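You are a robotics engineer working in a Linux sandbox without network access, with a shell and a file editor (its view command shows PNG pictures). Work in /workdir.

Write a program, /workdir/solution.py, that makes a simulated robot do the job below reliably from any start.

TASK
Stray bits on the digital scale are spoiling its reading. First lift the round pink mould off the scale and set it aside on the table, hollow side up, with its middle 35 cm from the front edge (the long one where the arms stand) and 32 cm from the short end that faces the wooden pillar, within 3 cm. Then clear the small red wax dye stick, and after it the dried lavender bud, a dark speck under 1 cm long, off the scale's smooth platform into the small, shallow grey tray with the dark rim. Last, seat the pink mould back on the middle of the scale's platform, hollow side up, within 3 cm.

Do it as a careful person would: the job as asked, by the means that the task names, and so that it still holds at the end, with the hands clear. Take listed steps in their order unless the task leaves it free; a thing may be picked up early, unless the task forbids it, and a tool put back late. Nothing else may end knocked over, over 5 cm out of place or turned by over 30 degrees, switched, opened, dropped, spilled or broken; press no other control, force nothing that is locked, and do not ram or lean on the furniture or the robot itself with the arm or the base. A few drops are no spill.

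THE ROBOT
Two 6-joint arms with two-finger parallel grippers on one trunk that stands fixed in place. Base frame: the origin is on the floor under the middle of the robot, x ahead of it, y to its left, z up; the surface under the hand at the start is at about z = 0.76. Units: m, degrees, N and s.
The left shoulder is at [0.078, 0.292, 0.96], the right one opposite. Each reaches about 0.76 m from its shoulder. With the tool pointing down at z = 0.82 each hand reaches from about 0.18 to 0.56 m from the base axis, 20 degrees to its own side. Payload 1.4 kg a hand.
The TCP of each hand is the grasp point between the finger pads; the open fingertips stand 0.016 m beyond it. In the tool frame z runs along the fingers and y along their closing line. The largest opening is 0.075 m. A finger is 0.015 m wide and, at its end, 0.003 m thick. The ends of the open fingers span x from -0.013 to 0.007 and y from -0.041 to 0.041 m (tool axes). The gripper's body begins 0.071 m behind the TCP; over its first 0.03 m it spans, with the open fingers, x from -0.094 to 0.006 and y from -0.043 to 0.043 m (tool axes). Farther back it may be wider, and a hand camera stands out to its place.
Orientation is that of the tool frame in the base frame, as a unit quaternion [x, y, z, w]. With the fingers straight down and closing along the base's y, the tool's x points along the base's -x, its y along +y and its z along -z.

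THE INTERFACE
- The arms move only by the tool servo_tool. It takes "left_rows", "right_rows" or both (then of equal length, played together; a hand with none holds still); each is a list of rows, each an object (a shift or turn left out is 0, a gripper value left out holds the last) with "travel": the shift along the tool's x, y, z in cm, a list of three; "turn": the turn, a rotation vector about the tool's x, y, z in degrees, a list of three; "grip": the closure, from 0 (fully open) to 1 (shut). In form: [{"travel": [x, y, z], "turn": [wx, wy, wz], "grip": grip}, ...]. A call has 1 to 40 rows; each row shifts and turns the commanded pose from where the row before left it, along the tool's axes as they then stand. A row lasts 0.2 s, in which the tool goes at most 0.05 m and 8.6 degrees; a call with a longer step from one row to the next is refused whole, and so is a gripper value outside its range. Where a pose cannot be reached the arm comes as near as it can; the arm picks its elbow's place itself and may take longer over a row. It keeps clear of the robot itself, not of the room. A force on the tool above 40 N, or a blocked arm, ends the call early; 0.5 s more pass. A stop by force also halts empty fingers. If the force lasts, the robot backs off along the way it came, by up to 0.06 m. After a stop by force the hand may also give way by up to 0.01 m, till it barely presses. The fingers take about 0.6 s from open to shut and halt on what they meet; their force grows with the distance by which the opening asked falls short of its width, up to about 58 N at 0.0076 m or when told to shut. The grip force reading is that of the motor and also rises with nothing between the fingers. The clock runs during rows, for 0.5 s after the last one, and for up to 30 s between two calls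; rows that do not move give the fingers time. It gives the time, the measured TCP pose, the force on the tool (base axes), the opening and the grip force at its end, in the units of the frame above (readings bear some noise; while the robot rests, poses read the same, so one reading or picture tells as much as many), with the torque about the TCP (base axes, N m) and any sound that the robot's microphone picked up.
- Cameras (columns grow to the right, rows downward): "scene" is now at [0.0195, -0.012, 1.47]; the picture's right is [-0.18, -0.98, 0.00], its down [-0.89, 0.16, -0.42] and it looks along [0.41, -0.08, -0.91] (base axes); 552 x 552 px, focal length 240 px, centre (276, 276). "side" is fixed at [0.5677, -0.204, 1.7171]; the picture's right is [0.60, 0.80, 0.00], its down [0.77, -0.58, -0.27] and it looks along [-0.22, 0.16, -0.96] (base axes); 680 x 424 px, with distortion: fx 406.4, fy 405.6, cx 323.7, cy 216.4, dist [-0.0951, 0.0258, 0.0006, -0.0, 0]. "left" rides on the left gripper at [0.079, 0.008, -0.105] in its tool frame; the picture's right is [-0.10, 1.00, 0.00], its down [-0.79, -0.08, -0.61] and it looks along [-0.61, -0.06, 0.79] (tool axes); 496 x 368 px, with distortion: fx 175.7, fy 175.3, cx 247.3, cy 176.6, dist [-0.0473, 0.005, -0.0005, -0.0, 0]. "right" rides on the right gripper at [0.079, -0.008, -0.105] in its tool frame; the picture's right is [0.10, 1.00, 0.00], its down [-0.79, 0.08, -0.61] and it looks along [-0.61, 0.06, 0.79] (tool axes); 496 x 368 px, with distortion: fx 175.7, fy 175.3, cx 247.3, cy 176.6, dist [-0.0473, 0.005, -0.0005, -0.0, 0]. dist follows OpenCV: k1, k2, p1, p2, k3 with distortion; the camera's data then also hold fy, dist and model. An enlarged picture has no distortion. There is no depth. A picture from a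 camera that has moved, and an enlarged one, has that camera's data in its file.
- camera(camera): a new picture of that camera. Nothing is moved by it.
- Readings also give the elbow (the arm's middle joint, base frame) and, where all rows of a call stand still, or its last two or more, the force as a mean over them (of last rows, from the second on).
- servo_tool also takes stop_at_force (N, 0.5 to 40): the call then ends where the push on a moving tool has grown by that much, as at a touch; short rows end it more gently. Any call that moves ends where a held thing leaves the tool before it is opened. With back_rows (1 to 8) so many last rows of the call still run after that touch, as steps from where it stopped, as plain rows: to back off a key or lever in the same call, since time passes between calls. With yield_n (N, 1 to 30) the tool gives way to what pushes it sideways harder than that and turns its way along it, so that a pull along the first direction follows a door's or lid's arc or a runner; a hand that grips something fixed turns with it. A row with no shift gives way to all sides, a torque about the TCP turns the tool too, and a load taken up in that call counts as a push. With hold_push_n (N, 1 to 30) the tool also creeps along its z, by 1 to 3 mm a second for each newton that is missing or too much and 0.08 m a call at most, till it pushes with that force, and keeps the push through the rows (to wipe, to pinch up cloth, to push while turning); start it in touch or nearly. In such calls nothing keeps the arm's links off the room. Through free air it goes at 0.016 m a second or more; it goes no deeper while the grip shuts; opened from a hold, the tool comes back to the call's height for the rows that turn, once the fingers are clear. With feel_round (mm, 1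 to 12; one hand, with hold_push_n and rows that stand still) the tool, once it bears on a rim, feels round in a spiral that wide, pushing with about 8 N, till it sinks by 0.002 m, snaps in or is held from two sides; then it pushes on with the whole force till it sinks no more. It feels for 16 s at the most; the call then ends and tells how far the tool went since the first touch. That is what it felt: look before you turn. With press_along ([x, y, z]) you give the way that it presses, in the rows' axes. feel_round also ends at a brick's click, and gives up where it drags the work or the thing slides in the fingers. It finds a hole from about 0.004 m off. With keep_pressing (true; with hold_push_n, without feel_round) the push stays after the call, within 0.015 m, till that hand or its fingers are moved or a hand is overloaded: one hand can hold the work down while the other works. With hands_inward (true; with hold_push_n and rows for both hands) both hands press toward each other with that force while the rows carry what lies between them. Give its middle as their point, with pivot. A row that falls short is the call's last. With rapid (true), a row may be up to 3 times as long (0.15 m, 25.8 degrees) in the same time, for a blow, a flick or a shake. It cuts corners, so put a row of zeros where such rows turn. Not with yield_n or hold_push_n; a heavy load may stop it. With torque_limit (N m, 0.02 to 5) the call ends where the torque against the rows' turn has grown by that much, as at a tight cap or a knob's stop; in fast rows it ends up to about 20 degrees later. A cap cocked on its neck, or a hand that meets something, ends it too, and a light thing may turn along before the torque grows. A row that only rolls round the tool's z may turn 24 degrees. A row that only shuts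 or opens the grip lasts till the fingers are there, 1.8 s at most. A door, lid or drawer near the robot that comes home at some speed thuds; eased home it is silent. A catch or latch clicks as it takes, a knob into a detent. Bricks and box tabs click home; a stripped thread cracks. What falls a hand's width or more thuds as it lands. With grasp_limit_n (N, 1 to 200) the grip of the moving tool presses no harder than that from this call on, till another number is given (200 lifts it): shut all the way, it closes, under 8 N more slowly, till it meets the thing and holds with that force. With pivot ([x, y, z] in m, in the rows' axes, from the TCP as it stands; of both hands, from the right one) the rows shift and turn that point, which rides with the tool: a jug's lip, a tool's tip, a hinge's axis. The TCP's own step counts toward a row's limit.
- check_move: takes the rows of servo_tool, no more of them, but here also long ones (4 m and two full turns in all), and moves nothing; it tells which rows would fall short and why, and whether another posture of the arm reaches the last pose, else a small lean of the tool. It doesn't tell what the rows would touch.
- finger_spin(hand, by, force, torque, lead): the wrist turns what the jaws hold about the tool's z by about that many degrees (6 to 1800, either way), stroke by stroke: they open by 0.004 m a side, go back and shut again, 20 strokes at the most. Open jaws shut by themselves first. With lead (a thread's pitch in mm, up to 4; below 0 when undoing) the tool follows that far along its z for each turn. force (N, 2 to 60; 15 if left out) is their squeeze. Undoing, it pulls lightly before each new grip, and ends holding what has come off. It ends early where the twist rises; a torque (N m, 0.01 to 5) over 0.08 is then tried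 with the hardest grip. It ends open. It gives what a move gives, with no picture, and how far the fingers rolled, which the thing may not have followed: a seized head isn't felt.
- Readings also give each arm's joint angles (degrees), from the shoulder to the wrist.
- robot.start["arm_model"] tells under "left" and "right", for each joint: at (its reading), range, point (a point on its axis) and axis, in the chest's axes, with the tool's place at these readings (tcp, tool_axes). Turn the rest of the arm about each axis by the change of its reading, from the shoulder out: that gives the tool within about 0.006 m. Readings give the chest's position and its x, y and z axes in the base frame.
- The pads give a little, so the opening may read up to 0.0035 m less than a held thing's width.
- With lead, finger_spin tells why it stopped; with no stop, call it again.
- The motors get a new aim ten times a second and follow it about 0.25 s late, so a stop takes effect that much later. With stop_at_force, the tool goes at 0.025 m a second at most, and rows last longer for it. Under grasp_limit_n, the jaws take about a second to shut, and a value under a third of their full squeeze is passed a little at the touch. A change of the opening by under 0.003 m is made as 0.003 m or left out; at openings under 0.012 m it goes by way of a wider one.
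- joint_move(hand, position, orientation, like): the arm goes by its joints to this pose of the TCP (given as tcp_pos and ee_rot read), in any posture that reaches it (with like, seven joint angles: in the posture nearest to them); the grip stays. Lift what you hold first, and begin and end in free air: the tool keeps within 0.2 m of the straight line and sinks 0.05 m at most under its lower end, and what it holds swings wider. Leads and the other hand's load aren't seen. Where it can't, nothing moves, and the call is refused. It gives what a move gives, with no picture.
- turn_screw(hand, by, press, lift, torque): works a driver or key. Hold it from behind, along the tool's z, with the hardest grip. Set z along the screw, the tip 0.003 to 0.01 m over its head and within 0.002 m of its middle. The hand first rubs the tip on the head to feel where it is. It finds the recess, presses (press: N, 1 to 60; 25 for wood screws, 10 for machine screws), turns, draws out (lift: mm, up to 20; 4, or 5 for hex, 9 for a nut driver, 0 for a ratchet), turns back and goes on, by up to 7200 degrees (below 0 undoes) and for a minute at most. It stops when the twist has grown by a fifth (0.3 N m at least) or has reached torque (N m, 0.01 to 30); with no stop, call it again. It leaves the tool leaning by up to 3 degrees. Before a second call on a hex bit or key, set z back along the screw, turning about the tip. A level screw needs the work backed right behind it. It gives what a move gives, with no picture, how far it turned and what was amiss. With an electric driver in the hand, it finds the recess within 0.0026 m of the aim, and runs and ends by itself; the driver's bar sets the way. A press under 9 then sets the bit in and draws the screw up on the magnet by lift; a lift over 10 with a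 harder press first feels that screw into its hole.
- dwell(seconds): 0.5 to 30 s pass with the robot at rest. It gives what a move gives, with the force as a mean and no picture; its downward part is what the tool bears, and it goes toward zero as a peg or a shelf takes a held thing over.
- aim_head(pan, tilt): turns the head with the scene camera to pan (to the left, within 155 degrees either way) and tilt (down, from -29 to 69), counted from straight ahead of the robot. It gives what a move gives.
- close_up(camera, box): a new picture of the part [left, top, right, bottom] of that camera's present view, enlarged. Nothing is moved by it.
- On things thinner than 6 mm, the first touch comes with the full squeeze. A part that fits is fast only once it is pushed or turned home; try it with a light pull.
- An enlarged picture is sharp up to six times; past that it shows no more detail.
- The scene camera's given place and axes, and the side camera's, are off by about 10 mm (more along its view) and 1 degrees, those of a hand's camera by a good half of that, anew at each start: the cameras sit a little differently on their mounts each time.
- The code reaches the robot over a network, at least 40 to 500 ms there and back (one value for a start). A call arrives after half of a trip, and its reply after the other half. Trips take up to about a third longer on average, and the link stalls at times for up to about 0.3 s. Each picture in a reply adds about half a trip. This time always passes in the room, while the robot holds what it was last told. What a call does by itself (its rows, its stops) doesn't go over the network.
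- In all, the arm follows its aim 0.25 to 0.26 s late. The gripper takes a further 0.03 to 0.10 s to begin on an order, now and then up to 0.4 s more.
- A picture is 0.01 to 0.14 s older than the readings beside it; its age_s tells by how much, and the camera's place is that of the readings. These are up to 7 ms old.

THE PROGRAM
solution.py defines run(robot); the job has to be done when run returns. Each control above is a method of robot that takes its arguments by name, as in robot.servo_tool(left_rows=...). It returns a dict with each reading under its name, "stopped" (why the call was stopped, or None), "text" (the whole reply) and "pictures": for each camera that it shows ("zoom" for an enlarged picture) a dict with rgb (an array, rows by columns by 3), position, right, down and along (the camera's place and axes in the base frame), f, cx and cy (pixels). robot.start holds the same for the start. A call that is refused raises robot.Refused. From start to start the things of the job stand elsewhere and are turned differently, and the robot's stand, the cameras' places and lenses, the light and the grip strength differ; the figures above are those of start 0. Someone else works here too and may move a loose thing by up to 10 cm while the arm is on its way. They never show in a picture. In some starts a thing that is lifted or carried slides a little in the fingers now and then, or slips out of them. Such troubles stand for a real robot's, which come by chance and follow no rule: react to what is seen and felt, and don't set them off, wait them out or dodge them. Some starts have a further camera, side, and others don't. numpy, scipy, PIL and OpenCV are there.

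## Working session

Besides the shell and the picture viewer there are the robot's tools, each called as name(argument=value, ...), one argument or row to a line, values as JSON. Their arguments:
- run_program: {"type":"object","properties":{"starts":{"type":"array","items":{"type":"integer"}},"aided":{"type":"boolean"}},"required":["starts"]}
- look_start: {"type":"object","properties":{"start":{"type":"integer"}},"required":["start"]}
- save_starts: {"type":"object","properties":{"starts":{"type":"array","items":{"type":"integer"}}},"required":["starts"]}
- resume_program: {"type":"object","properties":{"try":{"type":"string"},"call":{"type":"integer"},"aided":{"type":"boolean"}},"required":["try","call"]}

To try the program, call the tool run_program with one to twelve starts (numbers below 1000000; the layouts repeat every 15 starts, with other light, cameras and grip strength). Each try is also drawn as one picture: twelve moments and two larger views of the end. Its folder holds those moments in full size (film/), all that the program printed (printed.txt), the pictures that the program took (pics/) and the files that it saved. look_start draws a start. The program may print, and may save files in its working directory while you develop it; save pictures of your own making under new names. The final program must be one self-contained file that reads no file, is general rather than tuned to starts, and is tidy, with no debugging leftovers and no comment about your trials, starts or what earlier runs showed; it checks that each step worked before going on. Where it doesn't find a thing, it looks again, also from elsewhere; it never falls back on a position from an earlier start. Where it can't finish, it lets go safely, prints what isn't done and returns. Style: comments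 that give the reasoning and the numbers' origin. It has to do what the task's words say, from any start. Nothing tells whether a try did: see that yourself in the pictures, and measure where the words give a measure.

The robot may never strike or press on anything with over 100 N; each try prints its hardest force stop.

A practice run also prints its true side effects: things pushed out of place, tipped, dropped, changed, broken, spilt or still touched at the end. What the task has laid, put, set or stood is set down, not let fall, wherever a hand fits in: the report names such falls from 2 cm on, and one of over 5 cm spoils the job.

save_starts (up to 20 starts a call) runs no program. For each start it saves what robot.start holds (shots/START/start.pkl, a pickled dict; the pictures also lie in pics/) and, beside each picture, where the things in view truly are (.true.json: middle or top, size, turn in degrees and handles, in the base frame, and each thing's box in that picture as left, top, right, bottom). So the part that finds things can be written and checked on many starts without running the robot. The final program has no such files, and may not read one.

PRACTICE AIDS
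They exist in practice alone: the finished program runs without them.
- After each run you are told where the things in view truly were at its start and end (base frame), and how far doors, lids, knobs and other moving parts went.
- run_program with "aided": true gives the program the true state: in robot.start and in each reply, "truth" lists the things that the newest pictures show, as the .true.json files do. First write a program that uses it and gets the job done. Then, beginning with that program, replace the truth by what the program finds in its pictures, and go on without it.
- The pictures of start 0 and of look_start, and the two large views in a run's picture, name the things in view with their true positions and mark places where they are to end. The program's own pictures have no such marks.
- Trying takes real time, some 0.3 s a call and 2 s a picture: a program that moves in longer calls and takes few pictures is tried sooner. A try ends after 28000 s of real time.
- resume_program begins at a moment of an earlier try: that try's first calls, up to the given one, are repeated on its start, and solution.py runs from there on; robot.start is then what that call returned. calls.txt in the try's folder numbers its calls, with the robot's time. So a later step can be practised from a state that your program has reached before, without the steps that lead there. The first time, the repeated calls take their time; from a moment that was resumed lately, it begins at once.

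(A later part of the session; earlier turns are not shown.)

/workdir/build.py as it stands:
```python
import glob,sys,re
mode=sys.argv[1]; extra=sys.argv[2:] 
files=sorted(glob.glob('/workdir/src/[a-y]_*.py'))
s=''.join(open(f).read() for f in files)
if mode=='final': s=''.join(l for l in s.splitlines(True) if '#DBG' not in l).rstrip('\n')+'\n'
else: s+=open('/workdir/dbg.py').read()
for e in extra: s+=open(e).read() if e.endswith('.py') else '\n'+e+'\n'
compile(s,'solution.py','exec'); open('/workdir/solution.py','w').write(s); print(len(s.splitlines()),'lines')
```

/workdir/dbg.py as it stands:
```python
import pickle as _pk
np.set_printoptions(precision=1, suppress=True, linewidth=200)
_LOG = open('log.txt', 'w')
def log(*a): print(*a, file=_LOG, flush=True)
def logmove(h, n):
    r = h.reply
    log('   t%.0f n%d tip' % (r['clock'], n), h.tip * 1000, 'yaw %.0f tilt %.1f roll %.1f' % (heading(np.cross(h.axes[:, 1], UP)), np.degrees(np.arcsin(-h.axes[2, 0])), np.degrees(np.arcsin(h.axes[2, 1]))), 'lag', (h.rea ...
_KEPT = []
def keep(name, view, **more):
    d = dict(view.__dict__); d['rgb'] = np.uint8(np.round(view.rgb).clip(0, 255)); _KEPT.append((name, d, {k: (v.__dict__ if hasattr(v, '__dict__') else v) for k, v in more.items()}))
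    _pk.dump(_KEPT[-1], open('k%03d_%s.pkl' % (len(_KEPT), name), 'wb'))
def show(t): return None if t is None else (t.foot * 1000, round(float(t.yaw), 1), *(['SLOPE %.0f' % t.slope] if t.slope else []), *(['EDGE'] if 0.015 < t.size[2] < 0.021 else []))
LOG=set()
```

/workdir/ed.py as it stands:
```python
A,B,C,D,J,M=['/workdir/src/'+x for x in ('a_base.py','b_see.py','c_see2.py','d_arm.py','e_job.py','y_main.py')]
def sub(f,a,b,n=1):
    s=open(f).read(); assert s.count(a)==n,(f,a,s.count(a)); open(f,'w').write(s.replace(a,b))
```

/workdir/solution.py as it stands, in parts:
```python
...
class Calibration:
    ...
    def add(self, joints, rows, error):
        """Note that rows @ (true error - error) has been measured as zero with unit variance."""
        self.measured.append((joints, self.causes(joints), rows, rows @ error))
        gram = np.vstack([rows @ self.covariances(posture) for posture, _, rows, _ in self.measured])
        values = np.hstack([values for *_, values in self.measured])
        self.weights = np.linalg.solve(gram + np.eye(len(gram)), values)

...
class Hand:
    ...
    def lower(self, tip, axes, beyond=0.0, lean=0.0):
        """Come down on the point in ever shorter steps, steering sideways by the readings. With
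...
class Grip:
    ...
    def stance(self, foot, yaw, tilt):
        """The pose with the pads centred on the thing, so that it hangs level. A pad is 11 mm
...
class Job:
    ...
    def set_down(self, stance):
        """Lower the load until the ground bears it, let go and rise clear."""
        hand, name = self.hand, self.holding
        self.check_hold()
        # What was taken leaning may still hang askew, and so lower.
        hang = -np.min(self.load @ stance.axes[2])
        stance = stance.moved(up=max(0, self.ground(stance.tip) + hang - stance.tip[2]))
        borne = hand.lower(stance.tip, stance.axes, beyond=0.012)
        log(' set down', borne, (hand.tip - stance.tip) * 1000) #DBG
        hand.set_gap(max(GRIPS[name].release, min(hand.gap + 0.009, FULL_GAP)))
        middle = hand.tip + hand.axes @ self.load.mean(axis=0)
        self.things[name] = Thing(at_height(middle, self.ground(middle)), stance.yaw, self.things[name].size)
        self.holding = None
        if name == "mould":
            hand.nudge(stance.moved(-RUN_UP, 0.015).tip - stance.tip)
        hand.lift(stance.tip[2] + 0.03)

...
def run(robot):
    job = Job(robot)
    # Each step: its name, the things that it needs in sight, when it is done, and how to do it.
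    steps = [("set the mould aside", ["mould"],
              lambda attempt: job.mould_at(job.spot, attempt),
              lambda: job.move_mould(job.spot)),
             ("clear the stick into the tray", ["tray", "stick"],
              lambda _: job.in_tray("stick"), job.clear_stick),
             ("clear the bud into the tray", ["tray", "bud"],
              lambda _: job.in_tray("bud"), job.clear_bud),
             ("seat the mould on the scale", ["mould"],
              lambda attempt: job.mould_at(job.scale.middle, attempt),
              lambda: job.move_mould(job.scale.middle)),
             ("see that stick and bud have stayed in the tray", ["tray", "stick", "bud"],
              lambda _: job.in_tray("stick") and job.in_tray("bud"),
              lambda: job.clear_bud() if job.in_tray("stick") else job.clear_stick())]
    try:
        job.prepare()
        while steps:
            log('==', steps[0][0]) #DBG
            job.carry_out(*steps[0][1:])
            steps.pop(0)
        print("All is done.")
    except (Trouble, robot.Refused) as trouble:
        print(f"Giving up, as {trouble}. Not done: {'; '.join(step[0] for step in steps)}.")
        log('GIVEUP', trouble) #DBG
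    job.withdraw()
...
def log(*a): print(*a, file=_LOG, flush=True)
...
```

```bash
cd /workdir && ls -la reg_*.pkl src_v*/b_see.py src/b_see.py; cat reg.py; ./lg.sh 021_start2 150 | grep -n -E "inspect mould|SURVEY|TROUBLE|DROP|choose mould" | tail -32 | cut -c1-200; ls runs/021_start2 | head -8; cat runs/021_start2/printed.txt | tail
```

```text
-rw-r--r-- 1 agent agent 114677 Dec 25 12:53 reg_a.pkl
-rw-r--r-- 1 agent agent 138403 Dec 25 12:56 reg_b.pkl
-rw-r--r-- 1 agent agent 274677 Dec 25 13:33 reg_c.pkl
-rw-r--r-- 1 agent agent 274933 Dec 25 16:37 reg_d.pkl
-rw-r--r-- 1 agent agent  18072 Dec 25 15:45 src/b_see.py
-rw-r--r-- 1 agent agent  14777 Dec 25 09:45 src_v1/b_see.py
-rw-r--r-- 1 agent agent  15504 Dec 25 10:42 src_v2/b_see.py
-rw-r--r-- 1 agent agent  15807 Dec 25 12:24 src_v3/b_see.py
-rw-r--r-- 1 agent agent  16775 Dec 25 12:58 src_v4/b_see.py
-rw-r--r-- 1 agent agent  17945 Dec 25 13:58 src_v5/b_see.py
-rw-r--r-- 1 agent agent  17867 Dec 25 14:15 src_v6/b_see.py
-rw-r--r-- 1 agent agent  18072 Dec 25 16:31 src_v7/b_see.py
from dev import *
import re,sys
from multiprocessing import Pool
def scale_of(run):
    l=[l for l in open(f'runs/{run}/log.txt') if re.match(r'scale \d',l)][0]
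    v=list(map(float,re.findall(r'-?\d+\.?\d*(?:e-?\d+)?',l))); return Scale(np.array(v[1:4])/1000,v[4])
def go(a):
    run,n,d,m=a; scale=scale_of(run); view=mkview(d)
    near=m['known']['foot'] if 'known' in m else scale.middle
    far=Scale(np.array([5.,5,0]),0)
    out=[]
    for sc in (far,scale):
        mould=find_mould(view,near,sc); stick=find_stick(view,near,sc,mould) if 'mould' not in n else None
        out.append((mould if 'stick' not in n and 'around' not in n else None,stick))
    return run,n,[[None if t is None else np.r_[t.foot*1000,t.slope] for t in o] for o in out]
if __name__=='__main__':
    jobs=[(os.path.basename(r),*k) for p in sys.argv[1:] for r in sorted(glob.glob('runs/'+p)) for k in kept(os.path.basename(r),['wide','mould','stick','around'])]
    cv2.setNumThreads(1)
    with Pool(8) as p: res=p.map(go,jobs)
    print(len(res))
    for run,n,(a,b) in res:
        for nm,x,y in zip(('mould','stick'),a,b):
            if (x is None)!=(y is None) or x is not None and np.abs(x-y).max()>1: print(run,n,nm,x,y)
55:TROUBLE a finger has landed on something
56:SURVEY {'tray': ([471.4, -188.9, 760. ], -55.2), 'mould': ([293.6, 130.4, 779.5], 177.5, 'SLOPE 35'), 'stick': ([420.7, 51.7, 801. ], 179.2), 'bud': (
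57: choose mould cost 15 [514.2 -87.2 766. ] yaw 25 15
58: choose mould cost 157 [290.5 130.5 785.5] yaw 358 27
59: inspect mould ([294.5, 130.5, 785.2], -179.0, 'SLOPE 58') was ([293.6, 130.4, 779.5], 177.5, 'SLOPE 35')
60: choose mould cost 153 [290.4 130.4 792.1] yaw 1 27
61: inspect mould ([295. , 129.9, 785.8], -175.3, 'SLOPE 57') was ([293.5, 130.5, 786.1], -179.0, 'SLOPE 58')
62: inspect mould ([297.4, 129.7, 783.1], -179.7, 'SLOPE 39') was ([295. , 129.9, 785.9], -175.3, 'SLOPE 57')
63: choose mould cost 120 [296.7 129.9 787.1] yaw 0 27
64: inspect mould ([296.7, 128.9, 784.8], -176.2, 'SLOPE 55') was ([299.8, 130. , 781.1], -179.7, 'SLOPE 39')
65: choose mould cost 141 [292.9 128.7 791.5] yaw 4 27
66: inspect mould ([296.1, 129.4, 784.9], -179.3, 'SLOPE 36') was ([296.1, 128.9, 785.5], -176.2, 'SLOPE 55')
67:TROUBLE the mould keeps moving
68:SURVEY {'tray': ([471.4, -188.9, 760. ], -55.3), 'mould': ([293.6, 130.4, 779.6], 177.4, 'SLOPE 35'), 'stick': ([420.8, 51.7, 801. ], 179.2), 'bud': (
69: choose mould cost 15 [514.2 -87.2 766. ] yaw 25 15
70: choose mould cost 157 [290.4 130.6 785.6] yaw 357 27
71: inspect mould ([294.4, 130. , 784.8], 174.9, 'SLOPE 36') was ([293.6, 130.4, 779.6], 177.4, 'SLOPE 35')
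72: inspect mould ([297. , 129.7, 783.5], 178.6, 'SLOPE 39') was ([299.6, 129.9, 779.8], 174.9, 'SLOPE 36')
73:TROUBLE a finger has landed on something
74:SURVEY {'tray': ([471.4, -189. , 760. ], -55.4), 'mould': ([293.8, 128.9, 779. ], -179.8, 'SLOPE 34'), 'stick': ([420.7, 51.7, 801. ], 179.2), 'bud': 
75: choose mould cost 15 [514.2 -87.2 766. ] yaw 25 15
76: choose mould cost 151 [290.7 128.8 785. ] yaw 0 27
77: inspect mould ([294.6, 128.8, 784.4], -179.0, 'SLOPE 35') was ([293.8, 128.9, 779. ], -179.8, 'SLOPE 34')
78: inspect mould ([296.8, 127.8, 783.1], 179.7, 'SLOPE 39') was ([299.7, 129.2, 779.6], -179.0, 'SLOPE 35')
79:TROUBLE a finger has landed on something
80:SURVEY {'tray': ([471.3, -188.9, 760. ], -55.2), 'mould': ([293.6, 127.9, 779.5], 177.3, 'SLOPE 35'), 'stick': ([420.7, 51.7, 801. ], 179.2), 'bud': (
81: choose mould cost 15 [514.2 -87.2 766. ] yaw 25 15
82: choose mould cost 157 [290.4 128. 785.5] yaw 357 27
83: inspect mould ([294.4, 127.7, 784.6], 177.2, 'SLOPE 36') was ([293.6, 127.9, 779.5], 177.3, 'SLOPE 35')
84: inspect mould ([297. , 127. , 783.3], 178.6, 'SLOPE 39') was ([299.5, 127.8, 779.9], 177.2, 'SLOPE 36')
85:TROUBLE a finger has landed on something
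86:SURVEY {'tray': ([471.4, -189. , 760. ], -55.4), 'mould': ([293.8, 126.9, 779.3], 177.2, 'SLOPE 34'), 'stick': ([420.8, 51.7, 801. ], 179.2), 'bud': (
calls.txt
film
film.png
k001_wide.pkl
k002_close.pkl
k003_calib.pkl
k004_calib.pkl
k005_calib.pkl
Looking again, as dropped on purpose.
Looking again, as the mould keeps moving.
Looking again, as a finger has landed on something.
Looking again, as a finger has landed on something.
Looking again, as the mould keeps moving.
Looking again, as a finger has landed on something.
Looking again, as a finger has landed on something.
Looking again, as a finger has landed on something.
Giving up, as eight tries were not enough. Not done: set the mould aside; clear the stick into the tray; clear the bud into the tray; seat the mould on the scale; see that stick and bud have stayed in the tray.
```

```bash
cd /workdir && python build.py final && grep -n -E "DBG|log\(|keep\(|LOG|show\(|open\(|pickle|truth|start [0-9]|trial|run [0-9]" solution.py | grep -v "np.log(" ; awk 'length>110{print FILENAME": "FNR": "length}' solution.py; python -m pyflakes solution.py 2>&1 | head; python - <<'E'
import ast,re,collections
s=open('/workdir/solution.py').read(); t=ast.parse(s)
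defs=set()
for n in ast.walk(t):
    if isinstance(n,(ast.FunctionDef,ast.ClassDef)): defs.add(n.name)
    if isinstance(n,ast.Name) and isinstance(n.ctx,ast.Store): defs.add(n.id)
    if isinstance(n,ast.Attribute) and isinstance(n.ctx,ast.Store): defs.add(n.attr)
    if isinstance(n,ast.alias): defs.add(n.asname or n.name)
    if isinstance(n,ast.arg): defs.add(n.arg)
used=set(n.id for n in ast.walk(t) if isinstance(n,ast.Name) and isinstance(n.ctx,ast.Load))|set(n.attr for n in ast.walk(t) if isinstance(n,ast.Attribute) and isinstance(n.ctx,ast.Load))
print('unused',sorted(defs-used))
for f in ast.walk(t):
    if isinstance(f,ast.FunctionDef):
        st={n.id for n in ast.walk(f) if isinstance(n,ast.Name) and isinstance(n.ctx,ast.Store)}|{a.arg for a in f.args.args}
        ld={n.id for n in ast.walk(f) if isinstance(n,ast.Name) and isinstance(n.ctx,ast.Load)}
        u=st-ld-{'_','self'}
        if u: print(f.name,u)
E
```

```text
1826 lines
python3.13: No module named pyflakes
unused ['_', 'borne']
set_down {'borne'}
```

```bash
cd /workdir && python - <<'E'
from ed import *
sub(J,"""        borne = hand.lower(stance.tip, stance.axes, beyond=0.012)
        log(' set down', borne, (hand.tip""","""        hand.lower(stance.tip, stance.axes, beyond=0.012)
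        log(' set down', (hand.tip""")
sub(M,"""    except (Trouble, robot.Refused) as trouble:
        print(f"Giving up""","""    except Exception as trouble:              # whatever it is, the hand must still be left safe
        print(f"Giving up""")
E
python build.py final && tail -32 solution.py && cp solution.py final_036.py && md5sum solution.py
```

```text
1826 lines
                except (Trouble, self.robot.Refused) as trouble:
                    print(f"Looking again, as {trouble}.")
                    self.let_go()
                self.survey()
        raise Trouble("eight tries were not enough")


def run(robot):
    job = Job(robot)
    # Each step: its name, the things that it needs in sight, when it is done, and how to do it.
    steps = [("set the mould aside", ["mould"],
              lambda attempt: job.mould_at(job.spot, attempt),
              lambda: job.move_mould(job.spot)),
             ("clear the stick into the tray", ["tray", "stick"],
              lambda _: job.in_tray("stick"), job.clear_stick),
             ("clear the bud into the tray", ["tray", "bud"],
              lambda _: job.in_tray("bud"), job.clear_bud),
             ("seat the mould on the scale", ["mould"],
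              lambda attempt: job.mould_at(job.scale.middle, attempt),
              lambda: job.move_mould(job.scale.middle)),
             ("see that stick and bud have stayed in the tray", ["tray", "stick", "bud"],
              lambda _: job.in_tray("stick") and job.in_tray("bud"),
              lambda: job.clear_bud() if job.in_tray("stick") else job.clear_stick())]
    try:
        job.prepare()
        while steps:
            job.carry_out(*steps[0][1:])
            steps.pop(0)
        print("All is done.")
    except Exception as trouble:              # whatever it is, the hand must still be left safe
        print(f"Giving up, as {trouble}. Not done: {'; '.join(step[0] for step in steps)}.")
    job.withdraw()
71205db70277176a1b76e8ddf782b2cc  solution.py
```

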